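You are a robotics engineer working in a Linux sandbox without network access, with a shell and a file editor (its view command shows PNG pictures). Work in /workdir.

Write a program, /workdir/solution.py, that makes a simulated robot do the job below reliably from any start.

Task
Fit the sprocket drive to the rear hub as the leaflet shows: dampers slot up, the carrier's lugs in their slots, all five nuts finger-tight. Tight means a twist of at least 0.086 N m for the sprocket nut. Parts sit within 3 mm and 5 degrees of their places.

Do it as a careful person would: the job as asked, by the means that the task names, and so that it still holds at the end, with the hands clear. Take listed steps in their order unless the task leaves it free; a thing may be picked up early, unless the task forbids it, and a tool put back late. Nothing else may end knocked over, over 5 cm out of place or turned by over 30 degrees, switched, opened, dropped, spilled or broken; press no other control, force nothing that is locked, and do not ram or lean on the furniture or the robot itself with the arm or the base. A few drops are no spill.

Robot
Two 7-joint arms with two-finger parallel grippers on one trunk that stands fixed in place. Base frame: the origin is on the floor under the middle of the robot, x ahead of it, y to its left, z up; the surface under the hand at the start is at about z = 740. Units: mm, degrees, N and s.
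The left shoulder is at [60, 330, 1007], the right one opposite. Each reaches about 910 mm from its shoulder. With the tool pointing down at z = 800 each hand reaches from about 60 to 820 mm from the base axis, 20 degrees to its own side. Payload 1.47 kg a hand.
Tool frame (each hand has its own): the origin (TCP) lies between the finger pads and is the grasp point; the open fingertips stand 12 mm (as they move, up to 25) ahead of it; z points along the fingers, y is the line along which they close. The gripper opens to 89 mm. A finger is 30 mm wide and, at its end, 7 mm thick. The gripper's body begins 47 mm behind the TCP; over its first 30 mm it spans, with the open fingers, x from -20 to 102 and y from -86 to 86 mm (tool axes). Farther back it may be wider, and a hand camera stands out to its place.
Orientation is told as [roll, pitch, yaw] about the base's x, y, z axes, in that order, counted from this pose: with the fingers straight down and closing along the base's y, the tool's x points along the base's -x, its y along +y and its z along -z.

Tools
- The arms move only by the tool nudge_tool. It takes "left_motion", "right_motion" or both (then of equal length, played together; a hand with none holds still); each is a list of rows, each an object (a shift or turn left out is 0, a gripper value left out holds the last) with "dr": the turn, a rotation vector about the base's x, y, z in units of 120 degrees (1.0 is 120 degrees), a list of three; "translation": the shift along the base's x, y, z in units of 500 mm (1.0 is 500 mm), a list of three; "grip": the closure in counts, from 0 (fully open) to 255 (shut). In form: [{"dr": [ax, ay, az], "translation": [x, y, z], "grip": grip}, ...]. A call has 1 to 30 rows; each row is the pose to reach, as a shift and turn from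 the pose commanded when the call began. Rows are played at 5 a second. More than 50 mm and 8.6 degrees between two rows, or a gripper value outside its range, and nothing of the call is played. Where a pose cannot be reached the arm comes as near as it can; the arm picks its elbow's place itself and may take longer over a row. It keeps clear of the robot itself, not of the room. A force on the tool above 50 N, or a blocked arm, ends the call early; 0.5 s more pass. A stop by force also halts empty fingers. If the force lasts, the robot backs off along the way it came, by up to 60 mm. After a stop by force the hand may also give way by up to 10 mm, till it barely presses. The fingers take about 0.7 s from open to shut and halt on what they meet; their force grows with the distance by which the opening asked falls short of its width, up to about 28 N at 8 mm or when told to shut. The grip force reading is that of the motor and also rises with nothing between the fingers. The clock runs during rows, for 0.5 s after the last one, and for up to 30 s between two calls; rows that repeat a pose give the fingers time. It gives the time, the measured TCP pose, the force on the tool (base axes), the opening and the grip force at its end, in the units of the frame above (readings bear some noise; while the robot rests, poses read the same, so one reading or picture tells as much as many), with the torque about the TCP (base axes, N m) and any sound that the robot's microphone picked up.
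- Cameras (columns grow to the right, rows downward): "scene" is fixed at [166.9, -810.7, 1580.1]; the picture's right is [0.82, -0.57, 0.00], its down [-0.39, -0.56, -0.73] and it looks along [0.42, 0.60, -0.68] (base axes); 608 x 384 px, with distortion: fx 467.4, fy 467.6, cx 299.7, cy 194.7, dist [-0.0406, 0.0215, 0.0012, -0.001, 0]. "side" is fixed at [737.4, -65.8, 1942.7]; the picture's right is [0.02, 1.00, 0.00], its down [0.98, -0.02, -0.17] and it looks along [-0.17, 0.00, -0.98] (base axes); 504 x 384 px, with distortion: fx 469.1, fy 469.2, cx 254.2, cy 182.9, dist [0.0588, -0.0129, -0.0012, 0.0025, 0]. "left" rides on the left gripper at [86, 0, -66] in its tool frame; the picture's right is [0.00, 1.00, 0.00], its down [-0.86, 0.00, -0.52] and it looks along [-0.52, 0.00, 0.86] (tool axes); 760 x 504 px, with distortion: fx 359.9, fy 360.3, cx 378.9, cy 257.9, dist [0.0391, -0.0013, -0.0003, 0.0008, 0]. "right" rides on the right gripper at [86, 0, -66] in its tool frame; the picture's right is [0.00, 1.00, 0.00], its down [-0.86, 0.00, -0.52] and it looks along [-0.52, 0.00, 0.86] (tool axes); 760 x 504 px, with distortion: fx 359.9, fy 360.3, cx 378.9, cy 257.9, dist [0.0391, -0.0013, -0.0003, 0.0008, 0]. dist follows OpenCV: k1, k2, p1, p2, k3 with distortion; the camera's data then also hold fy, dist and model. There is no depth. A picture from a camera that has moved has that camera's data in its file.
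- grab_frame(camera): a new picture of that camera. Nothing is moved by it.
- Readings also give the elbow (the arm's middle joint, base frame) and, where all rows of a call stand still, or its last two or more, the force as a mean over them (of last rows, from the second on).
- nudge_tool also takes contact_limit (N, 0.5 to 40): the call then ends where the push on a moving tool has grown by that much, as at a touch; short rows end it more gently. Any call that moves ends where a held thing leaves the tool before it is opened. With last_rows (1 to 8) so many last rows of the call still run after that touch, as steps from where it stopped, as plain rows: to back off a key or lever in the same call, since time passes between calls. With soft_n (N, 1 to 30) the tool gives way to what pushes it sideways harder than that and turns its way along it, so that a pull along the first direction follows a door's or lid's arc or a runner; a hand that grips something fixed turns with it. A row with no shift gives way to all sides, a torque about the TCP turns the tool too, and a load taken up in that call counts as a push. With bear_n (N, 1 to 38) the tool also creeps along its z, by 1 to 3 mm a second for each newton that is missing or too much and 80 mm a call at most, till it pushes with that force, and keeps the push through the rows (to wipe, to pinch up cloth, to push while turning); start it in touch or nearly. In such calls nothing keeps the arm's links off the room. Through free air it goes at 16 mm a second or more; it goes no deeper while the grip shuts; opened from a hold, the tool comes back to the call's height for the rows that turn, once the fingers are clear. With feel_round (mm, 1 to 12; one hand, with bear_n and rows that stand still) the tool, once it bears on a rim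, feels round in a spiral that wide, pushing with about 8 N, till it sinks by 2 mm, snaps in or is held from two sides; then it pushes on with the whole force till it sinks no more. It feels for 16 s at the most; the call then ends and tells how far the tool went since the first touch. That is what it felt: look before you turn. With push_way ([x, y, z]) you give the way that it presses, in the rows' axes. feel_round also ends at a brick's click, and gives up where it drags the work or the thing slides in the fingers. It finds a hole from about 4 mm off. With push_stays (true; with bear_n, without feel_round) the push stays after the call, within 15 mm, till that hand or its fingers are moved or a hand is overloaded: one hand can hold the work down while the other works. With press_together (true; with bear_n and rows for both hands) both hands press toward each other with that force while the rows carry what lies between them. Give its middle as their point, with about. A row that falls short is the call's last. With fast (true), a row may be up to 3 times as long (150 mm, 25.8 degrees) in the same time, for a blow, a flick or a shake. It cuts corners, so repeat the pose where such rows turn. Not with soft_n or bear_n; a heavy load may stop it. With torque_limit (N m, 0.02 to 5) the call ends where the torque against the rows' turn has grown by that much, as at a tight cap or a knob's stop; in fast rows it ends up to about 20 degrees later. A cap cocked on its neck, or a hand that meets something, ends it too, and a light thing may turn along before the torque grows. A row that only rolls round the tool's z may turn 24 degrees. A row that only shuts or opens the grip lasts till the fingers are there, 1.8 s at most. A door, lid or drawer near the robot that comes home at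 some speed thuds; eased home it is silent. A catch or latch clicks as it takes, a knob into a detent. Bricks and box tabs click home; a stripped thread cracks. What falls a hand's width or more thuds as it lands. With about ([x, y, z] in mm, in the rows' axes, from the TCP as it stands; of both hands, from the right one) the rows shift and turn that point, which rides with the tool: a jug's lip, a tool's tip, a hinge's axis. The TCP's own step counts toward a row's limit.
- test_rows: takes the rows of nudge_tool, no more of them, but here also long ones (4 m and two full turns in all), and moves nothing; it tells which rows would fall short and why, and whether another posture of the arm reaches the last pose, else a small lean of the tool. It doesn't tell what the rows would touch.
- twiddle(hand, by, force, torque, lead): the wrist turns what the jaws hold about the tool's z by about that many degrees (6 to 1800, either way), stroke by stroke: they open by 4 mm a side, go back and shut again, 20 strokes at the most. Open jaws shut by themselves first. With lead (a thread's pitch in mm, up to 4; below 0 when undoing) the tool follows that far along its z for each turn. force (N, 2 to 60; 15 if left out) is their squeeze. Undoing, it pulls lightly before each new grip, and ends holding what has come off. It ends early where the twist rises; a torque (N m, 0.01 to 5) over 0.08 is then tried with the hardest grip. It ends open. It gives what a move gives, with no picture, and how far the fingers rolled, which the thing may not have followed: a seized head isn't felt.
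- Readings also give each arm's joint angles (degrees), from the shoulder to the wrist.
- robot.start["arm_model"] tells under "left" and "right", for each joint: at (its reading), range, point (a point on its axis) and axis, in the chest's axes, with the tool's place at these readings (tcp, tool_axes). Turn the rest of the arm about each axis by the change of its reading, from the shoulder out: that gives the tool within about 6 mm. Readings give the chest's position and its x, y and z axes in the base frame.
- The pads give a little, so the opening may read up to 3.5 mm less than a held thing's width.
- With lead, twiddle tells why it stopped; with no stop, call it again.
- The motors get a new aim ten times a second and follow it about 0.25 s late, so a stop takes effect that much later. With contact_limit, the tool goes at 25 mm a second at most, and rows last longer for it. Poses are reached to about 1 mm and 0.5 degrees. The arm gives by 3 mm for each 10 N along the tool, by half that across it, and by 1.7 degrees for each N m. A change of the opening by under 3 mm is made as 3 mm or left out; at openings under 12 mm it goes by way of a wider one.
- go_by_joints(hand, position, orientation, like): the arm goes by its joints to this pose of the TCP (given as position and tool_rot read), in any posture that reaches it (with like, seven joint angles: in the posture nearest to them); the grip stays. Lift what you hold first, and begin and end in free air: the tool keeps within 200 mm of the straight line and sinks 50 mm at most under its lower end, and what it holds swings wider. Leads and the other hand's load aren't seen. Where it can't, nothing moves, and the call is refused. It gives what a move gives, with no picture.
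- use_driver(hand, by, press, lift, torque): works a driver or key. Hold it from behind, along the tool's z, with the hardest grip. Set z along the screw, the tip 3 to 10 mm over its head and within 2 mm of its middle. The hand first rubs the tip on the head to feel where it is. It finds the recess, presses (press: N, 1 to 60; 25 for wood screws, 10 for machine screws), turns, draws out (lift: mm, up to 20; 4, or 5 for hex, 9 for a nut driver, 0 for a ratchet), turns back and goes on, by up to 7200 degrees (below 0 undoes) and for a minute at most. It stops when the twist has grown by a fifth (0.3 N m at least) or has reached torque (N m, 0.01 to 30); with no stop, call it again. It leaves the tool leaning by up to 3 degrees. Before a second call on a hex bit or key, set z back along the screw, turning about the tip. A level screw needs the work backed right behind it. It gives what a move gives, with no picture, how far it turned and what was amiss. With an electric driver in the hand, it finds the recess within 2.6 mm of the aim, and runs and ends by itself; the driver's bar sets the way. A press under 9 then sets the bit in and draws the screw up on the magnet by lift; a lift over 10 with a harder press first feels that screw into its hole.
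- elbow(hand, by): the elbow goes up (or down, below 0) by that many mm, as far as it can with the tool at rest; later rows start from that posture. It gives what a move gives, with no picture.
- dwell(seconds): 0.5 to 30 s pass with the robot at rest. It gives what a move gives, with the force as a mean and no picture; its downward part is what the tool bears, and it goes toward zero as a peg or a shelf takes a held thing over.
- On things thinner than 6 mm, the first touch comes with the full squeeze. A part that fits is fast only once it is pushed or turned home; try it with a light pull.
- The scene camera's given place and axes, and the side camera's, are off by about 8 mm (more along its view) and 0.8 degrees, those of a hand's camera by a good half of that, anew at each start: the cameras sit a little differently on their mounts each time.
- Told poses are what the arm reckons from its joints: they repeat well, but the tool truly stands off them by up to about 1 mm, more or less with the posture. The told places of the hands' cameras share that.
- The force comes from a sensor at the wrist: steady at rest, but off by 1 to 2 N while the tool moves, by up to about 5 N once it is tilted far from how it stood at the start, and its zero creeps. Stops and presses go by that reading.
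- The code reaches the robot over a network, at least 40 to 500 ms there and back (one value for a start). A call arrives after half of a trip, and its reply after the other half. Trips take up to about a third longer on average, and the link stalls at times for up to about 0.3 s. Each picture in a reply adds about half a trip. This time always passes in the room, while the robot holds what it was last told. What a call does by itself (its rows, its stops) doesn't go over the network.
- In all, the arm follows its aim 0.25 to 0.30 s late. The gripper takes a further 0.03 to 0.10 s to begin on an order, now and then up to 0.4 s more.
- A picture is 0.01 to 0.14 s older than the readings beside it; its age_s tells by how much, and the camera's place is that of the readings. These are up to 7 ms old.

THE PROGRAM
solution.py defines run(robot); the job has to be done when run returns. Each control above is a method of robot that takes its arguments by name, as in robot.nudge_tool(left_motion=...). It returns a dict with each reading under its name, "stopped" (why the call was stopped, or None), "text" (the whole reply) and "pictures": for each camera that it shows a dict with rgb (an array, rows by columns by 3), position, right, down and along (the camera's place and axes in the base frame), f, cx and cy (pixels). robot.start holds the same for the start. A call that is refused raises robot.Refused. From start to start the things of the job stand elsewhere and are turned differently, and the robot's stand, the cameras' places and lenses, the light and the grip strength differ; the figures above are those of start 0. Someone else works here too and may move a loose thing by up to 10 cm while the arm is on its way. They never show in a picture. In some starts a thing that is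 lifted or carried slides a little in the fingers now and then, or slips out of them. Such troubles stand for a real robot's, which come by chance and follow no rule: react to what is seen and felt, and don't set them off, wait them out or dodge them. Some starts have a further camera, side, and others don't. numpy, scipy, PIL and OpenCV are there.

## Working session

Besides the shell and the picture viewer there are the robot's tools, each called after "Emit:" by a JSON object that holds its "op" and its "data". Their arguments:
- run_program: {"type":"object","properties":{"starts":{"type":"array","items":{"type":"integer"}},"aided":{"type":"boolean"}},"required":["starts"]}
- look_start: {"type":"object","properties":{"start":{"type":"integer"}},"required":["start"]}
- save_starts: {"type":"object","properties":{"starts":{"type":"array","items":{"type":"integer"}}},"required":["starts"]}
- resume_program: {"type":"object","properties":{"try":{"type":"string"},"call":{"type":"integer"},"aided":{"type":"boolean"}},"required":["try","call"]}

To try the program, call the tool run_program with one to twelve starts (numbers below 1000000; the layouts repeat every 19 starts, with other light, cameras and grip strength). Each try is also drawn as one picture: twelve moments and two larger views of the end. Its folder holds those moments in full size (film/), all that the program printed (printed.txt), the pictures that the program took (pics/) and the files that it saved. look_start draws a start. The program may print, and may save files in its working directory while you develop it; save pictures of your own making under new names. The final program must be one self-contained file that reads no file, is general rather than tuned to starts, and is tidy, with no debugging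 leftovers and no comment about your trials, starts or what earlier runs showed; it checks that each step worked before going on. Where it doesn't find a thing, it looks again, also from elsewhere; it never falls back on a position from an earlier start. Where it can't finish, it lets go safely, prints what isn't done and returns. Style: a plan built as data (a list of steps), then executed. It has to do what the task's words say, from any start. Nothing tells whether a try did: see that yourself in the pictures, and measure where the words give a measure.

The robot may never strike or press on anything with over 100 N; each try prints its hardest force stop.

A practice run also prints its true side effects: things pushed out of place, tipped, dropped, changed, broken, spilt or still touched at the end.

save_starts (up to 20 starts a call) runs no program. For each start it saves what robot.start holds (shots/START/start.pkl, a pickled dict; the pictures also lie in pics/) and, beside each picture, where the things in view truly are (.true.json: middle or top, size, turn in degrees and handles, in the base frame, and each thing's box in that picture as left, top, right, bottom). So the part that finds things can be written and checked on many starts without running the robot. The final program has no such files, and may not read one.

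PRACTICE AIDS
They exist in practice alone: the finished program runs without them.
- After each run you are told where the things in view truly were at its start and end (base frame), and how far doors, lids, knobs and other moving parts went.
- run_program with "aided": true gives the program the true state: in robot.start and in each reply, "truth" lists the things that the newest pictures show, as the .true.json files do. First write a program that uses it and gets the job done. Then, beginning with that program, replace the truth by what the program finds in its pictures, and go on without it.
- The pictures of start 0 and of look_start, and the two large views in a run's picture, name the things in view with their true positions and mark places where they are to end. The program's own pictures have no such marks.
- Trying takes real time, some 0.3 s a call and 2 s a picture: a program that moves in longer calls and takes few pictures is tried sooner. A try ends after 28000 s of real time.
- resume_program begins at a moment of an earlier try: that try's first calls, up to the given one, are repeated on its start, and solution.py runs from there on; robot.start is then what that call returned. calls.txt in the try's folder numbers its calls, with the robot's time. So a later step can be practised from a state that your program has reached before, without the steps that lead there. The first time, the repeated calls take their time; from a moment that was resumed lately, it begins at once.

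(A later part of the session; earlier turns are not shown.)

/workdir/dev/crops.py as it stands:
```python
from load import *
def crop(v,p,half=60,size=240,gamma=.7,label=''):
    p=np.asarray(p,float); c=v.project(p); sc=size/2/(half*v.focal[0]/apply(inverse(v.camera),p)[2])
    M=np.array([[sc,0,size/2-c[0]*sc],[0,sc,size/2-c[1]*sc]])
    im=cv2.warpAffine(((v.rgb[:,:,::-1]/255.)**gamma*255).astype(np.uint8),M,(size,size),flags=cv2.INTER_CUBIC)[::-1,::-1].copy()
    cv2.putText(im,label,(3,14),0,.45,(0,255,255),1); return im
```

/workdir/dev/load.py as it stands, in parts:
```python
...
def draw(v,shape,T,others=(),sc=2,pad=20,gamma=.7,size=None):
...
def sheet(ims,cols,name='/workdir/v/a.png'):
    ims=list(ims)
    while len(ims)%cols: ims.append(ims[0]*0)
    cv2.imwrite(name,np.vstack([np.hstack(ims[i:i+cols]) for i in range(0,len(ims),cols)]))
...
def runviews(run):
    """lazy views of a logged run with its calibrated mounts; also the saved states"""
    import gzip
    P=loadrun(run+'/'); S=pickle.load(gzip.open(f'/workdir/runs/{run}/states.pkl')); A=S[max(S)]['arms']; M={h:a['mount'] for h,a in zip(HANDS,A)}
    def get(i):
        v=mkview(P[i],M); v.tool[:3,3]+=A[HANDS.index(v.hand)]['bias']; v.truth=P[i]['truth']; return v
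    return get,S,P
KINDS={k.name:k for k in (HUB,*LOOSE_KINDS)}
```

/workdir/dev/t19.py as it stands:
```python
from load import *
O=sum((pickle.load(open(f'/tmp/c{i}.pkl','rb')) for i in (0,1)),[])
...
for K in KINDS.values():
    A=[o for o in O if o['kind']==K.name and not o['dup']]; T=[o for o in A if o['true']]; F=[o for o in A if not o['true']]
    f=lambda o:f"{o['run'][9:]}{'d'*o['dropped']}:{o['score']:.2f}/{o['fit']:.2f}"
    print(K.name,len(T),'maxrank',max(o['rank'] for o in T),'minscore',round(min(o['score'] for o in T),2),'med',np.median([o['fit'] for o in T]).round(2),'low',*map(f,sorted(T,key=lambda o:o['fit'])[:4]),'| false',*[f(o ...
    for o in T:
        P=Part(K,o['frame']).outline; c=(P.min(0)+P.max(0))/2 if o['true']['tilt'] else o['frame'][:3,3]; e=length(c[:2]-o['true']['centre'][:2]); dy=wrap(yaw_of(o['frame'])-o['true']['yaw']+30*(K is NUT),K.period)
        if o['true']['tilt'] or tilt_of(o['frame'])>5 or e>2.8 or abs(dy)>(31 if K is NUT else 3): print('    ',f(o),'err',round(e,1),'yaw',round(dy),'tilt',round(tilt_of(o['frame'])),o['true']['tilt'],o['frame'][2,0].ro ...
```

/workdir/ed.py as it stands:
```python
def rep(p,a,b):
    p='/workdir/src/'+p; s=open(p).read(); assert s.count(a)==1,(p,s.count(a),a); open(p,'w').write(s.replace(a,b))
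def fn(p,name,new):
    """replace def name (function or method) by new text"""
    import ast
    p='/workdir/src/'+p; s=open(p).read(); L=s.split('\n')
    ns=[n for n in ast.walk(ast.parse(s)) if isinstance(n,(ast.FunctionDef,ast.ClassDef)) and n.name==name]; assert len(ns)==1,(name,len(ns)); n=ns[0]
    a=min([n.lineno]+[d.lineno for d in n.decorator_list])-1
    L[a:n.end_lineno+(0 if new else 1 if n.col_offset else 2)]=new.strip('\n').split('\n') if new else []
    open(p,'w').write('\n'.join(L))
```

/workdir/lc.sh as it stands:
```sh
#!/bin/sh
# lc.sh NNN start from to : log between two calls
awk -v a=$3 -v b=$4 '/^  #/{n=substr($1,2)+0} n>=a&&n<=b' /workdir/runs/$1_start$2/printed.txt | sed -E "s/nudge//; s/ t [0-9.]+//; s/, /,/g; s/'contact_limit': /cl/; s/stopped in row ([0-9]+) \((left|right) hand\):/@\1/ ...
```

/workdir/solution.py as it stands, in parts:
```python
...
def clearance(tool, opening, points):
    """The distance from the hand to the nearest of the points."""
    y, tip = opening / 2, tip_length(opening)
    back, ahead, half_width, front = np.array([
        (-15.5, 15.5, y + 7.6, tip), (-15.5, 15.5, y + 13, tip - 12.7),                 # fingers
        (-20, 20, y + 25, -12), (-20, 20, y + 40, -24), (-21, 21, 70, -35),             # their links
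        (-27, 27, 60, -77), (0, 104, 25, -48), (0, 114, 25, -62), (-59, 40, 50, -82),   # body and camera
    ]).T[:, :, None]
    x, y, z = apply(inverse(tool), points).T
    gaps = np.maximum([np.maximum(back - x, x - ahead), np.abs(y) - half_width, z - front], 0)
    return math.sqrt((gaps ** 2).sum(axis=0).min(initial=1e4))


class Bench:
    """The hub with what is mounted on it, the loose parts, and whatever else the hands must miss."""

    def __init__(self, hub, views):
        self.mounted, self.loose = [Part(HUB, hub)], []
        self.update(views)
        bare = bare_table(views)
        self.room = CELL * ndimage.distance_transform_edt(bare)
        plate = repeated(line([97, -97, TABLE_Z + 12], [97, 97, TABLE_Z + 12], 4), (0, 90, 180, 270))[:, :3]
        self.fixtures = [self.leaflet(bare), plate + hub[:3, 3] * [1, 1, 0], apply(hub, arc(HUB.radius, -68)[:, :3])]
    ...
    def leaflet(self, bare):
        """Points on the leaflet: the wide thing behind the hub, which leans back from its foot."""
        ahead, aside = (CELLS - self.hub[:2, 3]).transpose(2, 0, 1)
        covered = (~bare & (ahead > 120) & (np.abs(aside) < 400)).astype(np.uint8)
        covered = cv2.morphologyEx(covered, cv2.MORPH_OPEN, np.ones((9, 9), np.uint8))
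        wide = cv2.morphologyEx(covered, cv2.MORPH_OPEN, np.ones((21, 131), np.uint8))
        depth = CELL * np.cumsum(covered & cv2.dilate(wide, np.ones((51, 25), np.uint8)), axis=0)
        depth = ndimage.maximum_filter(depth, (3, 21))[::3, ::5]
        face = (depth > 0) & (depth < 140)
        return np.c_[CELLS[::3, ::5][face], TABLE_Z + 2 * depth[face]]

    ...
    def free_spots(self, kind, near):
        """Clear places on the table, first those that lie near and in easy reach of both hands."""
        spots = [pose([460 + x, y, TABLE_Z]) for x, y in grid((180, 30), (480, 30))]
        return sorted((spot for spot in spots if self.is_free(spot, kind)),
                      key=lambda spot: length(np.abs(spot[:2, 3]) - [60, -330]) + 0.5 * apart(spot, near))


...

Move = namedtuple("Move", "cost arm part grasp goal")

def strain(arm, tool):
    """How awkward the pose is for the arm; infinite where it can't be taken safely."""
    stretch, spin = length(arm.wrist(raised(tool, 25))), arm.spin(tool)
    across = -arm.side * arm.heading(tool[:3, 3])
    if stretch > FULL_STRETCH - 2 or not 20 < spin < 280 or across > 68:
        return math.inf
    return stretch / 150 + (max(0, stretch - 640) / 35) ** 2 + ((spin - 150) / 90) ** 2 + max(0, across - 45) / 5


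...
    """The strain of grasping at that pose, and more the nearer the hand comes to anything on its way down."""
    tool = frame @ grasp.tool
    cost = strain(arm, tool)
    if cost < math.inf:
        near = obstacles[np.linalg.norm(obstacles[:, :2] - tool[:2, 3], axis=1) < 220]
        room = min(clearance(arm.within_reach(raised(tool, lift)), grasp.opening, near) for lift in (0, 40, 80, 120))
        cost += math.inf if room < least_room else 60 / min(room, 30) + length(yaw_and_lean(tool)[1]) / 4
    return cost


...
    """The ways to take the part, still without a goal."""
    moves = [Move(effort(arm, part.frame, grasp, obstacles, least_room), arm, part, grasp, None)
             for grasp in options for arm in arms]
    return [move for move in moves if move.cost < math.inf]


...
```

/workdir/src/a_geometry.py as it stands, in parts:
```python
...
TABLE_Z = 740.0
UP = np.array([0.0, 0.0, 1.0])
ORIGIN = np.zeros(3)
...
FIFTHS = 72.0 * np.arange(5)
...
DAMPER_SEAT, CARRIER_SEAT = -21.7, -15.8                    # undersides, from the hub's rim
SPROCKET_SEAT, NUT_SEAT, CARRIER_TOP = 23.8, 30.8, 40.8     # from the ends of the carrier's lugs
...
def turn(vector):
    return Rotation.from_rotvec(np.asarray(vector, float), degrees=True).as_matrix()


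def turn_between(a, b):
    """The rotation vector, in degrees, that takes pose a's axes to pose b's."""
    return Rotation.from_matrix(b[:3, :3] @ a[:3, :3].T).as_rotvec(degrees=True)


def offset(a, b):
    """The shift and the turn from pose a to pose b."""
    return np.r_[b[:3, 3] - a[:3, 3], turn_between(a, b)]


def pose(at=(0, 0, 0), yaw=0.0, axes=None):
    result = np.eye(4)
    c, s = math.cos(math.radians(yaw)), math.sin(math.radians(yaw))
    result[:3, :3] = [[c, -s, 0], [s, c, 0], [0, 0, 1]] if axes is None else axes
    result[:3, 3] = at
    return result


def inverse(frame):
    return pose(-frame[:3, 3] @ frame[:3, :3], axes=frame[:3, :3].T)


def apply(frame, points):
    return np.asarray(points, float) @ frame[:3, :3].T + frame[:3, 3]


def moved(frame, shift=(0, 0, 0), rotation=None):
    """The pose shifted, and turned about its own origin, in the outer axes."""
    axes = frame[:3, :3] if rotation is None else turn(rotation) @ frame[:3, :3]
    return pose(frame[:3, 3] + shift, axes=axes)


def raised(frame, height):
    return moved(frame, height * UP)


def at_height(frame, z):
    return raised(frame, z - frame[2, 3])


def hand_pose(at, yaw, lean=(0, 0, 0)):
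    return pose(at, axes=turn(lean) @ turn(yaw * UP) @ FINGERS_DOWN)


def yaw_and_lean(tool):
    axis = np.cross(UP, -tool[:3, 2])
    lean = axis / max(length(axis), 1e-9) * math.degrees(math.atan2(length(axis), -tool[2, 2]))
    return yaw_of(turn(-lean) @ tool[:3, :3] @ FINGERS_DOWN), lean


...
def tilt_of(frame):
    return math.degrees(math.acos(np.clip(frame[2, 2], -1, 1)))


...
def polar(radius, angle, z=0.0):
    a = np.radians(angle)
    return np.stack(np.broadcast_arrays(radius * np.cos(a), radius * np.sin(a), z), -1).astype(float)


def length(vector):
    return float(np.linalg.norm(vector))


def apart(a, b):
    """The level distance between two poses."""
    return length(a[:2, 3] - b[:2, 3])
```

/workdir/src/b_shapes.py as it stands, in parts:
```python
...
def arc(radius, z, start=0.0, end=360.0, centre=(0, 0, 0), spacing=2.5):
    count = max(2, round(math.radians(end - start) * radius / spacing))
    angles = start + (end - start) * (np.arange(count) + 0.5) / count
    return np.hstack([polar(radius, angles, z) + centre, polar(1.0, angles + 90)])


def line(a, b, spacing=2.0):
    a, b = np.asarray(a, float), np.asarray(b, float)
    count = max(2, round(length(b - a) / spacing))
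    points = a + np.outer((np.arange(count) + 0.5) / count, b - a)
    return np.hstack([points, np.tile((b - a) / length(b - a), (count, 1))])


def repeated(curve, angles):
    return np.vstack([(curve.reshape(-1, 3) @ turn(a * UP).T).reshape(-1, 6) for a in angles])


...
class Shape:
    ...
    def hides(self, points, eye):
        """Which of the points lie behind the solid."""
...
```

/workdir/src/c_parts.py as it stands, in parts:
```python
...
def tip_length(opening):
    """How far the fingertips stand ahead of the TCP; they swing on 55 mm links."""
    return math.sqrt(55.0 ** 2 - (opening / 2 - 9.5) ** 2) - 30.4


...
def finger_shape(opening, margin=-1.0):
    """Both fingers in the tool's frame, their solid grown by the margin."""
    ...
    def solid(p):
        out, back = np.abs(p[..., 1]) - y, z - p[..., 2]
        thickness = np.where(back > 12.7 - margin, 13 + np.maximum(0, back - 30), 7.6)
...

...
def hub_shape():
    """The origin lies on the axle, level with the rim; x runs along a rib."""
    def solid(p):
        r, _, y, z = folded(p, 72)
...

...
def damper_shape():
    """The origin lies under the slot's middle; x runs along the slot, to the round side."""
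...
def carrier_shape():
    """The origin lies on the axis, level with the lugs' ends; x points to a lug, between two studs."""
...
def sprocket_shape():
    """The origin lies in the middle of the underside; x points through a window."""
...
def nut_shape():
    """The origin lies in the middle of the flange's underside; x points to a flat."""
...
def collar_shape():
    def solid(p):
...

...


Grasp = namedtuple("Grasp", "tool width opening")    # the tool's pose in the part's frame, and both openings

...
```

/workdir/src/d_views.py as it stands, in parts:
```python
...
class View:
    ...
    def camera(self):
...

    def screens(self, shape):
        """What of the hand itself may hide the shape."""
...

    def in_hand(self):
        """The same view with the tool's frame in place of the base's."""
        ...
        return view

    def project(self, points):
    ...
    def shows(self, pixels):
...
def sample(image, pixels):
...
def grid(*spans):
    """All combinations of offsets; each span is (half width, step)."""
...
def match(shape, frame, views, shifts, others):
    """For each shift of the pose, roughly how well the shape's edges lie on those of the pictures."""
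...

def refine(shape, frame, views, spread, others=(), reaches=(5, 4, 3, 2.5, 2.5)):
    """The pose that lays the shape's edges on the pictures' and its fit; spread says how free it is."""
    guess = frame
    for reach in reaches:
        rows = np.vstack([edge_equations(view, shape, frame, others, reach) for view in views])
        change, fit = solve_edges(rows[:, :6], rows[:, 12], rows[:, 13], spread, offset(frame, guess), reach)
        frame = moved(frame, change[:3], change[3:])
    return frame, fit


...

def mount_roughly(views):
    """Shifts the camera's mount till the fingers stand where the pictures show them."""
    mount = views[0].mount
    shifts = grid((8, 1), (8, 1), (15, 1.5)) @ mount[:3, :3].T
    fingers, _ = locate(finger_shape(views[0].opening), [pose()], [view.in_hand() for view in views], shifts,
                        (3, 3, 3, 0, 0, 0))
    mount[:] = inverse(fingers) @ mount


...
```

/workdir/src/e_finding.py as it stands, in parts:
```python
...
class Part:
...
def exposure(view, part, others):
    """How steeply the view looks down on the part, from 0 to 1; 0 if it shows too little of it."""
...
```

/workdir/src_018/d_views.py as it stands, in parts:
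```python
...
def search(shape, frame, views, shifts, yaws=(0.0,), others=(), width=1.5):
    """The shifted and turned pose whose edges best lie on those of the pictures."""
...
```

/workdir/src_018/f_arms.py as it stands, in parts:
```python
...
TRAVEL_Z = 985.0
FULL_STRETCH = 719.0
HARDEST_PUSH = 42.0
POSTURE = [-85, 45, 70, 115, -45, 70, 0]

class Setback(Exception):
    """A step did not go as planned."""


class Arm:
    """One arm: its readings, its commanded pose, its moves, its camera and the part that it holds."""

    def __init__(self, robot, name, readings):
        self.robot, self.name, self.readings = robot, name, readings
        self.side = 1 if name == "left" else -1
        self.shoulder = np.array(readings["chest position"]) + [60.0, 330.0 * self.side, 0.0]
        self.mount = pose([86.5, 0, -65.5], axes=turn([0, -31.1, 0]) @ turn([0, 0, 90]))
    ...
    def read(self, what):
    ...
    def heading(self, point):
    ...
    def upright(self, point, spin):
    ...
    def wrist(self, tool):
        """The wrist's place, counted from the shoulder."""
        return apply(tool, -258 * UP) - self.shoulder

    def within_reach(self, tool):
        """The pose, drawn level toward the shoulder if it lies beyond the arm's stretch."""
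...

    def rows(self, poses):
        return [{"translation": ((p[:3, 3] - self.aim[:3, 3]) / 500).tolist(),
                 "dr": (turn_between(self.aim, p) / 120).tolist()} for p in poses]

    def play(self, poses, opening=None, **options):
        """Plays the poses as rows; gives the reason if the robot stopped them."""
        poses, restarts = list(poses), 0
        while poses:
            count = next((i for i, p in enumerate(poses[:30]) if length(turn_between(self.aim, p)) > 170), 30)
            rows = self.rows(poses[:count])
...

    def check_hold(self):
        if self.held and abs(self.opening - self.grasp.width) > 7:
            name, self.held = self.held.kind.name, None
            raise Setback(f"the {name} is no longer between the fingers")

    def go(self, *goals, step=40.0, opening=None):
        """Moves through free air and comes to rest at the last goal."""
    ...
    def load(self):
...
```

View /workdir/v/a.png

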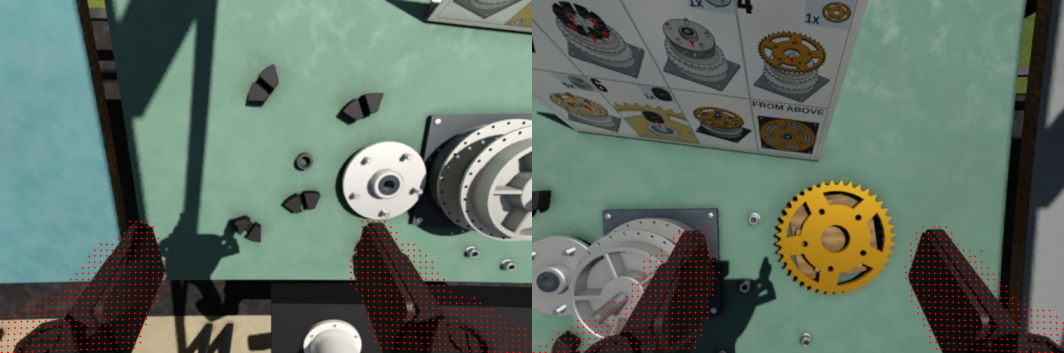

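```bash
cd /workdir/dev; export OMP_NUM_THREADS=1; sed -i "s/^for K in KINDS.values/O=[o for o in O if not(o['run']=='017_start30' and o['dropped'])]\nfor K in KINDS.values/" t19.py; python3 t19.py | grep -v "^ " | sed 's/.*| false/false/'; cat > a.py <<'EOF'
from crops import *
O=sum((pickle.load(open(f'/tmp/c{i}.pkl','rb')) for i in (0,1)),[]); ims=[]
L=sorted([o for o in O if o['kind']=='damper' and o['true'] and not o['dup']],key=lambda o:o['fit'])[:3]+[o for o in O if o['kind']=='collar' and o['true'] and not o['dup'] and o['run'][-2:]=='54']
L+=[dict(run='014_start7',kind='collar',frame=pose([371,669,740]),dropped=False)]+[o for o in O if o['kind']=='collar' and not o['true'] and o['run'][-2:]=='33' and o['fit']>.74]
for o in L:
    get,S,P=runviews(o['run']); V=[get(i) for i in (range(-12,0) if o['dropped'] else range(12))]; K=KINDS[o['kind']]
    r=sorted([(exposure(v,Part(K,o['frame']),[]),i) for i,v in enumerate(V)],reverse=True)[:3]; print(o['run'],o['frame'][:2,3].round(),[(round(float(a),2),i) for a,i in r])
    for a,i in r: ims.append(draw(V[i],K.shape,o['frame'],size=200,pad=8) if a else np.zeros((200,200,3),np.uint8))
sheet(ims,6)
EOF
python3 a.py
```

```text
false 28d:0.38/0.41[ 726. -125.] 33d:0.35/0.38[768. 222.] 28d:0.39/0.37[710. 150.] 33:0.37/0.36[792. -23.]
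false 28d:0.36/0.37[742. 146.] 46:0.45/0.36[720.  42.] 40:0.38/0.36[792.  44.] 2:0.37/0.35[788.  29.]
false 30:0.38/0.47[751. -50.] 20:0.38/0.46[732.   2.] 7:0.38/0.45[825. 110.] 33:0.38/0.45[776. -31.]
false 33d:0.50/0.59[412. 128.] 20d:0.47/0.58[823. 725.] 28d:0.51/0.53[372. 619.] 28d:0.50/0.53[697. 632.]
false 33d:0.52/0.75[706. 297.] 20d:0.52/0.70[710. -57.] 49d:0.52/0.69[431. 250.] 46d:0.52/0.68[638.  -7.]
false 49d:0.55/0.74[738. 274.] 28d:0.55/0.71[361. -92.] 20d:0.53/0.67[702. 347.] 20:0.52/0.67[ 509. -173.]
018_start48 [535. 577.] [(0.97, 1), (0.95, 2), (0.0, 11)]
018_start48 [748. 491.] [(0.97, 2), (0.77, 3), (0.0, 11)]
018_start46 [340. 582.] [(0.94, 0), (0.87, 1), (0.81, 2)]
018_start54 [330.  12.] [(0.91, 5), (0.9, 11), (0.84, 4)]
014_start7 [371. 669.] [(0.92, 5), (0.88, 0), (0.0, 11)]
017_start33 [706. 297.] [(0.98, 3), (0.83, 2), (0.0, 11)]
```

View /workdir/v/a.png

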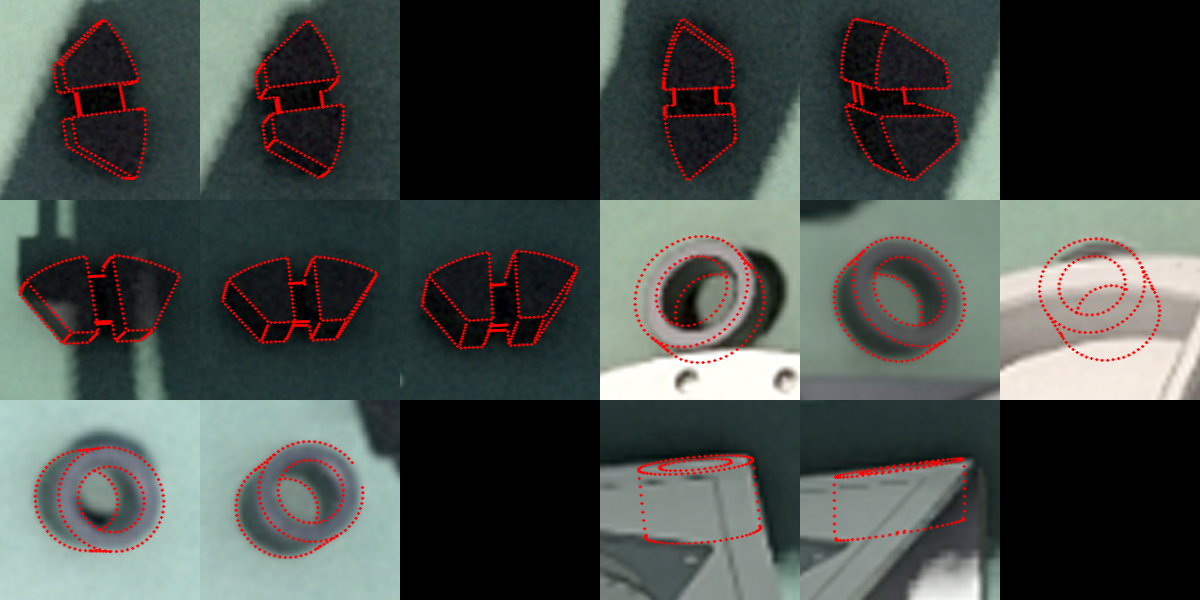

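```bash
cd /workdir
./lc.sh 018 40 402 428 | cut -c1-100 | sed -E "s/ F \[.*//; s/go_by.*/park/" | tr -d '\n'; echo; python3 - <<'EOF'
import re,glob
D=[];E=[]
for f in glob.glob('/workdir/runs/018_start*/printed.txt'):
    L=open(f).read().split('\n'); z=lambda l:float(re.search(r" t [\d.]+ \[[^,]*,[^,]*, ([\d.]+)\]",l)[1])
    for i,l in enumerate(L):
        if "~ hover ['nut']" in l and z(L[i-2])>890: D.append(round(z(L[i+2])-z(L[i-2])+10,1))
        if "~ hover ['damper']" in l and z(L[i-2])>890: E.append(round(z(L[i+2])-z(L[i-2])+32))
print(sorted(D)); print(sorted(E))
EOF
./lc.sh 018 44 108 132 | cut -c1-90
```

```text
 #402 r [328.2,153.9,984.8] -20.1 #403 pic 73 right #404 r [399.9,-559.4,1099.9] 179.9 #405 r park #407 l [327.5,154.4,984.5] 14.4 #408 pic 74 left #409 l [399.6,560.6,1099.9] -179.9 #410 l park #412 r [328.5,154.8,984.7] -21.9 #413 pic 75 right #414 r [400.2,-558.6,1100.0] -179.9 #415 r park #417 l [328.0,154.8,985.5] 14.7 #418 pic 76 left #419 l [400.5,560.8,1100.5] -179.8 #420 l park #422 r [328.7,154.5,984.8] -20.8 #423 pic 77 right #424 r [400.5,-559.1,1100.4] -179.7 #425 r park #427 l [326.9,154.9,984.9] 13.1 #428 pic 78 leftCould not screw on nut 5: no part stayed where it was seen.STEP [] free the hand call 428
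[-1.3, -1.1, -1.0, -1.0, -0.9, -0.8, -0.8, -0.7, -0.7, -0.7, -0.6, -0.6, -0.6, -0.6, -0.6, -0.6, -0.5, -0.5, -0.5, -0.4, -0.2, -0.2, -0.1, 0.0, 0.1, 0.1, 0.3, 1.3, 1.8, 9.7]
[10, 10, 11, 11, 11, 11, 11, 12, 12, 12, 12, 12, 12, 12, 13, 13, 13, 13, 14, 14, 14, 14, 14, 14, 14, 14, 15, 15, 15, 15, 15, 15, 15, 15, 16, 16, 16, 17, 17, 17, 17, 17, 17, 18, 18, 18, 19, 21, 21, 21]
 #108 l [478.0,137.3,890.5] 53.8 F [-3.7,1.0,10.4] o 20.1 1.5 j -97 
 #109 l [477.9,137.2,889.2] 53.8 F [-2.0,-0.5,11.1] o 19.6 0.8 j -97 
 #110 l [478.4,137.1,887.1] 54.1 F [-1.8,1.0,13.8] o 19.6 0.5 j -97 
 #111 l [477.1,137.4,880.5] 54.2 F [-1.5,0.1,6.4] o 19.6 0.3 j -96 
 #112 l [477.3,137.5,879.4] 54.2 F [-1.0,0.5,10.5] o 19.2 0.1 j -96 
 #113 l [477.6,137.4,879.2] 54.2 F [-1.8,0.8,14.8] o 19.6 0.7 j -96 
 #114 l [477.8,137.3,879.0] 54.2 F [-3.1,0.3,19.7] o 20.1 1.8 j -96 
 #115 l [478.5,136.9,878.8] [1.0,0.0,54.2] F [-3.7,1.3,26.1] o 21.2 3.9 j -95 
 #116 l [478.0,137.4,879.8] [1.1,0.1,54.2] F [-1.4,-0.2,1.7] o 18.9 0.0 j -96 @5 the held 
 #117 l [478.7,136.8,880.0] [1.1,0.0,54.2] F [-0.9,0.6,2.4] o 18.9 0.1 j -96 
 #118 l [477.9,137.3,924.8] 54.2 F [0.0,-0.3,-0.1] o 19.2 0.1 j -100 
STEP [4] set damper 2 into a pocket,slot up call 118
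 #120 l [477.6,137.9,985.2] 54.1 F [0.2,-0.2,-0.1] o 19.2 0.1 j -103 
 #121 l [565.5,314.9,984.4] 114.2 F [0.1,-0.2,-0.2] o 88.7 0.1 j -61 
 #122 pic 29 left
 #123 l [565.9,315.6,985.3] 114.2 F [0.0,-0.3,-0.1] o 88.7 0.1 j -61 
 #124 l [565.9,315.5,985.3] 114.1 F [0.4,-0.1,-0.2] o 47.9 0.0 j -61 
 #125 l [565.6,315.5,814.5] 114.2 F [0.0,-0.1,0.1] o 47.9 0.0 j -54 
 #126 pic 30 left
 ~ take ['damper'] p30 [566.5,316.6,740.0] 24.2 d [-0.6,0.0,-0.0,0.0,0.0,-0.2] fit 0.78
 #127 l {cl6} [565.1,315.3,778.9] 114.1 F [0.3,-0.4,-0.3] o 47.9 0.1 j -51 
 #128 l [564.9,315.7,778.9] 114.2 F [0.3,-0.4,-0.1] o 32.0 22.7 j -51 
 #129 l [565.1,315.7,799.2] 114.2 F [0.3,-0.3,-0.3] o 32.0 22.1 j -53 
 #130 l [493.6,84.9,903.4] 71.9 F [0.2,-0.2,-0.1] o 32.0 22.5 j -70 
 #131 pic 31 left
 ~ hover ['damper'] p31 [-0.4,-0.9,38.9] -90.2 d [-0.4,-0.1,0.0,-0.1,1.4,-0.2] fit 0.65
 #132 l [494.0,85.1,900.7] 71.9 F [0.3,-0.1,-0.1] o 32.0 22.8 j -69 
```

```bash
cd /workdir; export OMP_NUM_THREADS=1; cat > e.py <<'EOF'
from ed import *
s=open('src/c_parts.py').read()
s=s[:s.index('Grasp = namedtuple')]+'''Grasp = namedtuple("Grasp", "tool width opening cost")      # tool: its pose in the part's frame
Pinch = namedtuple("Pinch", "yaws x width opening")         # opposite sides of a part, on which pads can bear


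def grasps(yaws, tips, width, opening, radius=0.0, places=(0,), cost=0.0):
    """Grasps from above, with the fingertips at that height on the part."""
    return [Grasp(pose(yaw=place) @ hand_pose([radius, 0, tips + tip_length(width)], yaw), width, opening, cost)
            for place in places for yaw in yaws]


@dataclass(eq=False)
class Kind:
    name: str
    shape: Shape
    radius: float
    face: float             # the height of its widest face
    period: float = 72.0    # the turn after which it looks the same
    rest: float = 0.0       # how far over the table it lies
    count: int = 1
    least_fit: float = 0.57
    tilts: tuple = (0,)     # the turns about its y in which it can come to rest, the handier first
    grasps: list = ()       # those by which it can be mounted
    pinches: list = ()      # for getting it out of a tight place, or turning it over

    @property
    def big(self):
        return self.radius > 50

    @property
    def round(self):
        return self.period <= 60

    def tipped(self, tilt):
        """Its pose when it stands over the origin, turned about its y."""
        frame = pose(axes=turn([0, tilt, 0]))
        x, _, z = apply(frame, self.shape.points).T
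        return moved(frame, [-x.mean(), 0, -z.min()]) if tilt else frame


HUB = Kind("hub", hub_shape(), radius=94, face=-28, rest=114.7)
DAMPER = Kind("damper", damper_shape(), radius=35, face=18, period=360, count=5, least_fit=0.4, tilts=(0, -90, 90, 180),
              grasps=grasps((90, -90), 15, 31.7, 48, radius=-0.8),
              pinches=[Pinch((90, -90), -0.8, 31.7, 44), Pinch((0, 180), 5.4, 67, 82)])
CARRIER = Kind("carrier", carrier_shape(), radius=71, face=22, grasps=grasps(range(0, 360, 36), 26, 50, 64))
SPROCKET = Kind("sprocket", sprocket_shape(), radius=104, face=6, rest=18,
                grasps=[*grasps((90, -90), -1.9, 37.2, 51, radius=40.8, places=FIFTHS),
                        *grasps((90, -90), 1.6, 37.2, 51, radius=40.8, places=FIFTHS, cost=20)])
NUT = Kind("nut", nut_shape(), radius=11, face=7, period=60, count=5, tilts=(0, 105, 180),
           grasps=grasps(range(30, 360, 60), 2.5, 19.6, 32), pinches=[Pinch(range(0, 360, 15), 0, 19.6, 30)])
COLLAR = Kind("collar", collar_shape(), radius=14, face=13, period=1, tilts=(0, 90),
              grasps=grasps(range(0, 360, 15), 4, 28, 40), pinches=[Pinch(range(0, 360, 15), 0, 28, 38)])
LOOSE_KINDS = (SPROCKET, CARRIER, DAMPER, NUT, COLLAR)

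'''
open('src/c_parts.py','w').write(s)
fn('d_views.py','locate','''
def search(shape, guesses, views, shifts, others=()):
    """A few unlike poses, each one of the guesses shifted, that match the pictures best."""
    scores, starts = np.array([match(shape, guess, views, shifts, others) for guess in guesses]), []
    while len(starts) < 5 and scores.max() >= 0:
        i, j = np.unravel_index(scores.argmax(), scores.shape)
        starts.append(moved(guesses[i], shifts[j]))
        alike = [np.sum(guess[:3, :3] * guesses[i][:3, :3]) > 2.9 for guess in guesses]
        scores[np.ix_(alike, np.linalg.norm(shifts - shifts[j], axis=1) < 3.5)] = -1
    return starts


def best_fit(shape, starts, views, spread, others=()):
    return max((refine(shape, start, views, spread, others) for start in starts), key=lambda result: result[1])
''')
fn('d_views.py','mount_roughly','''
def mount_roughly(views):
    """Shifts the camera's mount till the fingers stand where the pictures show them."""
    mount, shape, views = views[0].mount, finger_shape(views[0].opening), [view.in_hand() for view in views]
    starts = search(shape, [pose()], views, grid((8, 1), (8, 1), (15, 1.5)) @ mount[:3, :3].T)
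    mount[:] = inverse(best_fit(shape, starts, views, (3, 3, 3, 0, 0, 0))[0]) @ mount
''')
rep('d_views.py','def refine(shape, frame, views, spread, others=(), reaches=(5, 4, 3, 2.5, 2.5)):','def refine(shape, frame, views, spread, others):')
rep('d_views.py','for reach in reaches:','for reach in (6, 5, 4, 3, 2.5, 2.5):')
EOF
python3 e.py; cat > src/e_finding.py <<'EOF'

# ---------------------------------------------------------------- finding things

CELL = 2.0
CELLS = grid((400, CELL), (900, CELL)).reshape(401, 901, 2) + [580.0, 0.0]
LYING, ASKEW = (4, 4, 0, 0, 0, 15), (4, 4, 6, 15, 15, 15)

# A place to look at, how likely it is, how far off a part may be, and its poses there but for the yaw.
Clue = namedtuple("Clue", "spot score span rests")


@dataclass(eq=False)
class Part:
    kind: Kind
    frame: np.ndarray
    fit: float = 1.0
    score: float = 1.0

    @property
    def cover(self):
        return self.kind.shape, self.frame

    @property
    def outline(self):
        return apply(self.frame, self.kind.shape.points)

    @property
    def certainty(self):
        """Above 0 where the pictures do show the part; a weak clue calls for a better fit."""
        return self.fit - self.kind.least_fit - (0 if self.kind.big else max(0.0, 0.8 - self.score))

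    @property
    def clue(self):
        return Clue(pose(self.frame[:3, 3]), self.score, 9, [pose(axes=self.frame[:3, :3])])


def from_above(view, height):
    """The block of cells under the camera, and how like the table they look at that height over it."""
    eye = view.camera[:3, 3] - (TABLE_Z + height) * UP
    block = np.ix_(np.abs(CELLS[:, 0, 0] - eye[0]) < 1.2 * eye[2], np.abs(CELLS[0, :, 1] - eye[1]) < 1.2 * eye[2])
    return block, sample(view.table_likeness, view.project(np.insert(CELLS[block], 2, TABLE_Z + height, axis=2)))


def bare_table(views):
    """The cells where some view shows nothing but the table."""
    bare = np.zeros(CELLS.shape[:2], bool)
    for view in views:
        block, likeness = from_above(view, 0)
        bare[block] |= ndimage.binary_opening(cv2.blur(likeness, (3, 3)) > 0.6, iterations=3)
    return bare


@lru_cache
def template(kind, yaw):
    """Weights that reward a blob of the kind's outline with bare table round it."""
    half = CELL * math.ceil((kind.radius + 14) / CELL)
    cells = grid((half, CELL), (half, CELL))
    inside = kind.shape.solid(np.insert(cells, 2, kind.face, axis=1) @ turn(yaw * UP))
    inside = inside.reshape(round(math.sqrt(len(cells))), -1)
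    band = np.abs(CELL * ndimage.distance_transform_edt(~ndimage.binary_fill_holes(inside)) - 8) <= 4
    return (band / band.sum() - inside / inside.sum()).astype(np.float32)


def blobs(views, kind, dropped=False):
    """Clues to parts of this kind: the places where a view shows something of its size on the table."""
    rests = [kind.tipped(tilt) for tilt in kind.tilts] if dropped else [pose()]
    rests += [pose(-kind.rest * UP)] if dropped and kind.rest else []
    yaws, clues = range(0, 180, 15) if kind is DAMPER else [0], []
    least, span = (0.3, 24) if kind.big else (0.5, 15)
    for view in views:
        block, likeness = from_above(view, kind.rest + kind.face)
        best = np.max([cv2.filter2D(likeness, -1, template(kind, yaw)) for yaw in yaws], axis=0)
        peaks = (best == ndimage.maximum_filter(best, round(kind.radius))) & (best > least)
        for cell, score in zip(CELLS[block][peaks], best[peaks]):
            spot = pose([*cell, TABLE_Z + kind.rest])
            if exposure(view, Part(kind, spot), []):
                clues.append(Clue(spot, score, span, rests))
    return sorted(clues, key=lambda clue: -clue.score)


def exposure(view, part, others):
    """How steeply the view looks down on the part, from 0 to 1; 0 if it shows too little of it."""
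    eye, middle = view.camera[:3, 3], apply(part.frame, part.kind.face * UP)
    points = middle + polar(0.8 * part.kind.radius, np.arange(0, 360, 45))
    seen = view.shows(view.project(points))
    for shape, frame in [*view.screens(part.kind.shape), *(other.cover for other in others)]:
        back = inverse(frame)
        seen[seen] = ~shape.hides(apply(back, points[seen]), apply(back, eye))
    steepness = (eye - middle)[2] / length(eye - middle)
    return steepness * seen.mean() if seen.mean() > 0.6 and steepness > 0.7 else 0.0


def examine(kind, clue, views, others, dropped):
    """The part that best fits near the clue, in the views that show that place best."""
    probe = Part(kind, raised(clue.spot, max(rest[2, 3] for rest in clue.rests)))
    ranked = sorted(((exposure(view, probe, others), i) for i, view in enumerate(views)), reverse=True)
    views, covers = [views[i] for steepness, i in ranked[:3] if steepness > 0], [other.cover for other in others]
    if not views:
        return None
    guesses = [clue.spot @ pose(yaw=yaw) @ rest for rest in clue.rests
               for yaw in np.arange(0, kind.period if abs(rest[2, 2]) > 0.999 else 360, min(15, 300 / kind.radius))]
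    starts = search(kind.shape, guesses, views, grid((clue.span, 1.5), (clue.span, 1.5), (0, 1)), covers)
    frame, fit = best_fit(kind.shape, starts, views, LYING, covers)
    if dropped and len(views) > 1:
        askew = best_fit(kind.shape, starts, views, ASKEW, covers)
        askew = best_fit(kind.shape, askew[:1], views, ASKEW, covers)
        frame, fit = askew if askew[1] > fit + 0.08 else (frame, fit)
    return Part(kind, frame, fit, clue.score)


def find(kind, clues, views, others, wanted, dropped=False):
    """Up to so many parts of this kind, the surest first; others are parts that stand about."""
    tried, found = [], []
    for clue in clues:
        if all(length(offset(clue.spot, earlier)[:3]) > 0.4 * kind.radius for earlier in tried):
            part = examine(kind, clue, views, others, dropped)
            if part:
                tried.append(clue.spot)
                twins = [other for other in found if apart(part.frame, other.frame) < 10 + kind.radius / 2]
                if (part.certainty > max([0] + [twin.certainty for twin in twins])
                        and all(apart(part.frame, other.frame) > 18 for other in others if not other.kind.big)):
                    found = [other for other in found if other not in twins] + [part]
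        if len(tried) >= 25 or sum(part.certainty > 0.15 for part in found) >= wanted:
            break
    return sorted(found, key=lambda part: -part.certainty)[:wanted]

EOF
```

```text
(no output)
```

```bash
cd /workdir; export OMP_NUM_THREADS=1; cat > src/g_bench.py <<'EOF'

# ---------------------------------------------------------------- what stands where

PLATE_TOP = TABLE_Z + 12


@lru_cache
def hand_boxes(opening):
    """The hand as boxes that run backward: least and most x, half width, front, and a margin for each."""
    y, tip = opening / 2, tip_length(opening)
    return np.array([(-15.5, 15.5, y + 7.6, tip, 1.5), (-15.5, 15.5, y + 13, tip - 12.7, 1.5),     # fingers
                     (-20, 20, y + 25, -12, 4), (-20, 20, y + 40, -24, 4), (-21, 21, 70, -35, 6),  # their links
                     (-27, 27, 60, -77, 6), (-59, 40, 50, -82, 8),                                 # body
                     (0, 104, 25, -48, 4), (0, 114, 25, -62, 6)])                                  # camera


def clearance(tool, opening, points):
    """The distance from the hand to the nearest of the points."""
    back, ahead, half_width, front, _ = hand_boxes(opening).T[:, :, None]
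    x, y, z = apply(inverse(tool), points).T
    gaps = np.maximum([np.maximum(back - x, x - ahead), np.abs(y) - half_width, z - front], 0)
    to_wrist = math.sqrt((x * x + y * y + (z + WRIST_LENGTH) ** 2).min(initial=1e6)) - 85
    return min(math.sqrt((gaps ** 2).sum(axis=0).min(initial=1e4)), to_wrist)


def underside(tool, opening):
    """The highest level ground that the hand stays clear of."""
    back, ahead, half_width, front, margin = hand_boxes(opening).T
    x, y, z, height = tool[2]
    return height + (np.minimum(back * x, ahead * x) - half_width * abs(y) + front * z - margin).min()


def within(points, frame, distance):
    return points[np.linalg.norm(points[:, :2] - frame[:2, 3], axis=1) < distance]


class Bench:
    """The hub with what is mounted on it, the loose parts, and whatever else the hands must miss."""

    def __init__(self, hub, views):
        self.mounted, self.loose = [Part(HUB, hub)], []
        self.dropped = {}       # for each kind, where one of them last fell
        self.update(views)
        bare = bare_table(views)
        self.room = CELL * ndimage.distance_transform_edt(bare)
        plate = repeated(line([97, -97, PLATE_TOP], [97, 97, PLATE_TOP], 4), (0, 90, 180, 270))[:, :3]
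        self.fixtures = [self.leaflet(bare), plate + hub[:3, 3] * [1, 1, 0], apply(hub, arc(HUB.radius, -68)[:, :3])]

    @property
    def hub(self):
        return self.mounted[0].frame

    def on_hub(self, kind):
        return [part for part in self.mounted if part.kind is kind]

    def lying(self, kind):
        return [part for part in self.loose if part.kind is kind]

    def lacks(self, kind):
        return len(self.on_hub(kind)) + len(self.lying(kind)) < kind.count

    def covers(self, without=None):
        return [part.cover for part in self.mounted if part.kind.big and part is not without]

    def leaflet(self, bare):
        """Points on the leaflet: the wide thing behind the hub, which leans back from its foot."""
        ahead, aside = (CELLS - self.hub[:2, 3]).transpose(2, 0, 1)
        covered = (~bare & (ahead > 120) & (np.abs(aside) < 400)).astype(np.uint8)
        covered = cv2.morphologyEx(covered, cv2.MORPH_OPEN, np.ones((9, 9), np.uint8))
        wide = cv2.morphologyEx(covered, cv2.MORPH_OPEN, np.ones((21, 131), np.uint8))
        depth = CELL * np.cumsum(covered & cv2.dilate(wide, np.ones((51, 25), np.uint8)), axis=0)
        depth = ndimage.maximum_filter(depth, (3, 21))[::3, ::5]
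        face = (depth > 0) & (depth < 140)
        return np.c_[CELLS[::3, ::5][face], TABLE_Z + 2 * depth[face]]

    def update(self, views, kinds=LOOSE_KINDS, hints=()):
        """Brings the loose parts up to date wherever the views show them; hints are further clues."""
        for kind in kinds:
            wanted, dropped = kind.count - len(self.on_hub(kind)), kind in self.dropped
            if not wanted:
                continue
            rest = [part for part in self.loose if part.kind is not kind]
            others = self.mounted + rest
            shown = [part for part in self.lying(kind) if any(exposure(view, part, others) for view in views)]
            hidden = [part for part in self.lying(kind) if part not in shown]
            found = find(kind, [part.clue for part in shown], views, others, len(shown), dropped)
            if len(found) + len(hidden) < wanted:
                clues = [*blobs(views, kind, dropped), *hints]
                found += find(kind, clues, views, others + found + hidden, wanted - len(found + hidden), dropped)
            self.loose = rest + found + hidden

    def hiding_places(self, kind, seats):
        """Clues to where a fallen part may lie other than on the bare table."""
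        rests, fall = [kind.tipped(tilt) for tilt in kind.tilts], self.dropped.get(kind, self.hub)
        heights, leans = (range(-16, 25, 8), []) if kind.big else ((0, 10, 20), [kind.tipped(25), kind.tipped(-25)])
        stuck = [raised(rest, height) for rest in rests + leans for height in heights]
        top = [part for part in self.mounted if part.kind.big][-1]
        level = top.frame[2, 3] + max(0, top.kind.face + 1)
        rings = [(self.hub, 45, 72, level), (self.hub, 105, 30, PLATE_TOP), (self.hub, 130, 30, TABLE_Z),
                 (fall, 0, 360, TABLE_Z), (fall, 55, 60, TABLE_Z)]
        rings += [(self.hub, 85, 36, level)] if top.kind is SPROCKET else []
        spots = [at_height(pose(middle[:3, 3] + polar(radius, angle)), z)
                 for middle, radius, step, z in rings for angle in range(0, 360, step)]
        clues = [Clue(seat, 0.65, 12, stuck) for seat in seats] + [Clue(spot, 0.65, 30, rests) for spot in spots]
        return sorted(clues, key=lambda clue: apart(clue.spot, fall) + clue.span)

    def obstacles(self, without=None, sprocket_on=False):
        parts = [part for part in self.mounted + self.loose if part is not without]
        if sprocket_on:
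            parts.append(Part(SPROCKET, raised(self.hub, CARRIER_SEAT + SPROCKET_SEAT)))
        return np.vstack([*self.fixtures, *(part.outline for part in parts)])

    def is_free(self, spot, kind):
        cell = np.round((spot[:2, 3] - CELLS[0, 0]) / CELL).astype(int)
        return (self.room[tuple(cell)] > max(45, kind.radius + 15) and 170 < apart(spot, self.hub) < 450
                and all(apart(spot, part.frame) > kind.radius + part.kind.radius + 22 for part in self.loose))

    def free_spots(self, kind, near):
        """Clear places on the table, first those that lie near and in easy reach of both hands."""
        spots = [pose([460 + x, y, TABLE_Z]) for x, y in grid((180, 30), (600, 30))]
        return sorted((spot for spot in spots if self.is_free(spot, kind)),
                      key=lambda spot: length(np.abs(spot[:2, 3]) - [60, -330]) + 0.5 * apart(spot, near))


# ---------------------------------------------------------------- choosing a hand and a grasp

Move = namedtuple("Move", "cost arm part grasp goal")
LEANS = (0, 4, -4, 8, -8, 14, -14, 22, -22, 30, -30, 37, -37, 45, -45, 52, -52)


def strain(arm, tool):
    """How awkward the pose is for the arm; infinite where it can't be taken safely."""
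    wrist, spin = arm.wrist(raised(tool, 25)), arm.spin(tool)
    stretch, across = length(wrist), -arm.side * arm.heading(tool[:3, 3])
    if stretch > FULL_STRETCH - 2 or not 20 < spin < 280 or across > 68 or tool[2, 2] > -0.55:
        return math.inf
    extremes = max(0, stretch - 640, 310 - length(wrist[:2])) / 35
    return stretch / 150 + extremes ** 2 + ((spin - 150) / 90) ** 2 + max(0, across - 45) / 5


def effort(arm, frame, grasp, obstacles, least_room=2.0):
    """The strain of grasping at that pose, and more the nearer the hand comes to anything on its way down."""
    tool = frame @ grasp.tool
    cost, room = strain(arm, tool), 30.0
    if cost == math.inf or underside(tool, grasp.width) < TABLE_Z - 0.1:
        return math.inf
    lean = length(yaw_and_lean(tool)[1])
    near = within(obstacles, tool, 160 + 3 * lean)
    for lift in (0, 40, 80, 120):
        room = min(room, clearance(arm.within_reach(raised(tool, lift)), grasp.opening, near))
        if room < least_room:
            return math.inf
    return cost + 60 / room + lean / 4


def ranked(moves):
    return sorted((move for move in moves if move.cost < math.inf), key=lambda move: move.cost)


def any_turn(frame):
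    return [frame @ pose(yaw=yaw) for yaw in range(0, 360, 30)]


def any_grasps(part):
    """Grasps of a part in any pose: they lean about a nearly level line of closing, and miss its ground."""
    ground, height = part.outline[:, 2].min(), part.kind.shape.points[:, 2].max()
    for yaws, x, width, opening in part.kind.pinches:
        sides, tip = line([x, 0, 0], [x, 0, height], 1.0)[:, :3], tip_length(width)
        for yaw in yaws:
            middle = hand_pose([x, 0, height / 2], yaw)
            down = -(part.frame @ middle)[2, :3]
            plumb = math.degrees(math.atan2(down[0], down[2]))
            for lean in LEANS if abs(down[1]) < 0.5 else ():
                leaning = middle @ pose(axes=turn([0, plumb + lean, 0]))
                for aside, depth in itertools.product((0, 4, -4, 8, -8), (-1.5, 1, 3.5, 6)):
                    tool = leaning @ pose([aside, 0, depth - tip])
                    across, _, along = apply(inverse(tool), sides).T
                    held = np.sum((np.abs(across) < 13.5) & (along < tip - 1.5))
                    if held >= 4 and underside(part.frame @ tool, width) > ground:
                        yield Grasp(tool, width, opening, 50 / held + abs(aside) / 8)


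def pickups(arms, part, options, obstacles, least_room=2.0):
    """The ways to take the part, still without a goal."""
    return ranked(Move(grasp.cost + effort(arm, part.frame, grasp, obstacles, least_room), arm, part, grasp, None)
                  for grasp in options for arm in arms)


def direct_moves(arms, part, seats, obstacles, least_room):
    """The best few ways for one hand to bring the part to one of the seats."""
    def onward(move):
        return ranked(move._replace(cost=move.cost + strain(move.arm, seat @ move.grasp.tool), goal=seat)
                      for seat in seats)[:1]

    options = part.kind.grasps if tilt_of(part.frame) < (30 if part.kind.big else 8) else ()
    return ranked(move for pickup in pickups(arms, part, options, obstacles, least_room) for move in onward(pickup))[:3]


def landings(part):
    """(cost, pose) of the ways to set the part down; from a slight tilt it settles by itself."""
    kind = part.kind
    if tilt_of(part.frame) < 10:
        return [(0, pose())]
    return [(45 * rank + abs(tip) / 2, kind.tipped(tilt + tip)) for rank, tilt in enumerate(kind.tilts)
            for tip in ((0, 12, -12) if tilt else (0, 15, -15, 30, -30, 40, -40))]


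def relay_moves(arms, part, seats, bench):
    """Ways to put the part elsewhere on the table, so that it is easier to take or stands more upright."""
    kind, obstacles, tried = part.kind, bench.obstacles(part), []
    later, spots = bench.obstacles(part, sprocket_on=kind.round), bench.free_spots(kind, part.frame)

    def with_landing(move, cost, landing):
        drop = max(0.0, -underside(landing @ move.grasp.tool, move.grasp.width))
        steep = (landing @ move.grasp.tool)[2, 2] < -0.55
        return move._replace(cost=move.cost + cost + 4 * drop if drop < 12 and steep else math.inf,
                             goal=raised(landing, drop))

    @lru_cache(maxsize=None)
    def onward(index, yaw):
        moves = direct_moves(arms, Part(kind, spots[index] @ pose(yaw=yaw)), seats, later, least_room=12)
        return moves[0].cost if moves else math.inf

    def to_spot(move, index):
        for yaw in range(0, 360, 30):
            goal = spots[index] @ pose(yaw=yaw) @ move.goal
            cost = effort(move.arm, goal, move.grasp, obstacles)
            if cost < math.inf:
                crowd = len(within(obstacles, goal, 130)) ** 0.5
                yield move._replace(cost=cost + (crowd if tilt_of(goal) > 45 else onward(index, yaw % kind.period)),
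                                    goal=goal)

    ways = itertools.product(pickups(arms, part, kind.grasps if kind.big else any_grasps(part), obstacles),
                             landings(part))
    for move in ranked(with_landing(move, *landing) for move, landing in ways):
        if not any(move.arm is other.arm and length(turn_between(move.grasp.tool, other.grasp.tool)) < 20
                   and length(turn_between(move.goal, other.goal)) < 20 for other in tried):
            tried.append(move)
            goals = (ranked(to_spot(move, index))[:1] for index in range(len(spots)))
            yield from ranked(itertools.islice(itertools.chain.from_iterable(goals), 15))[:6:5]
        if len(tried) >= 12:
            return

EOF
cat > e.py <<'EOF'
from ed import *
rep('f_arms.py','FULL_STRETCH = 719.0\n','FULL_STRETCH = 719.0\nWRIST_LENGTH = 258.0\n')
rep('f_arms.py','-258 * UP','-WRIST_LENGTH * UP')
rep('f_arms.py','''    """A step did not go as planned."""
''','''    """A step did not go as planned."""


class Loss(Setback):
    """A part is no longer where it was held or put."""

    def __init__(self, part):
        super().__init__(f"the {part.kind.name} got away")
        self.part = part
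''')
fn('f_arms.py','check_hold','''
    def check_hold(self):
        if self.held and abs(self.opening - self.grasp.width) > 7:
            held, self.held = self.held, None
            raise Loss(Part(held.kind, self.tool @ held.frame))
''')
fn('f_arms.py','rows','''
    def rows(self, poses):
        rows, rotation = [], ORIGIN
        for goal in poses:
            short = turn_between(self.aim, goal)
            rotation = min(short, short * (1 - 360 / max(length(short), 1e-6)), key=lambda r: length(r - rotation))
            rows.append({"translation": (offset(self.aim, goal)[:3] / 500).tolist(), "dr": (rotation / 120).tolist()})
        return rows
''')
rep('e_finding.py','''    ranked = sorted(((exposure(view, probe, others), i) for i, view in enumerate(views)), reverse=True)
    views, covers = [views[i] for steepness, i in ranked[:3] if''','''    order = sorted(((exposure(view, probe, others), i) for i, view in enumerate(views)), reverse=True)
    views, covers = [views[i] for steepness, i in order[:3] if''')
EOF
python3 e.py
```

```text
(no output)
```

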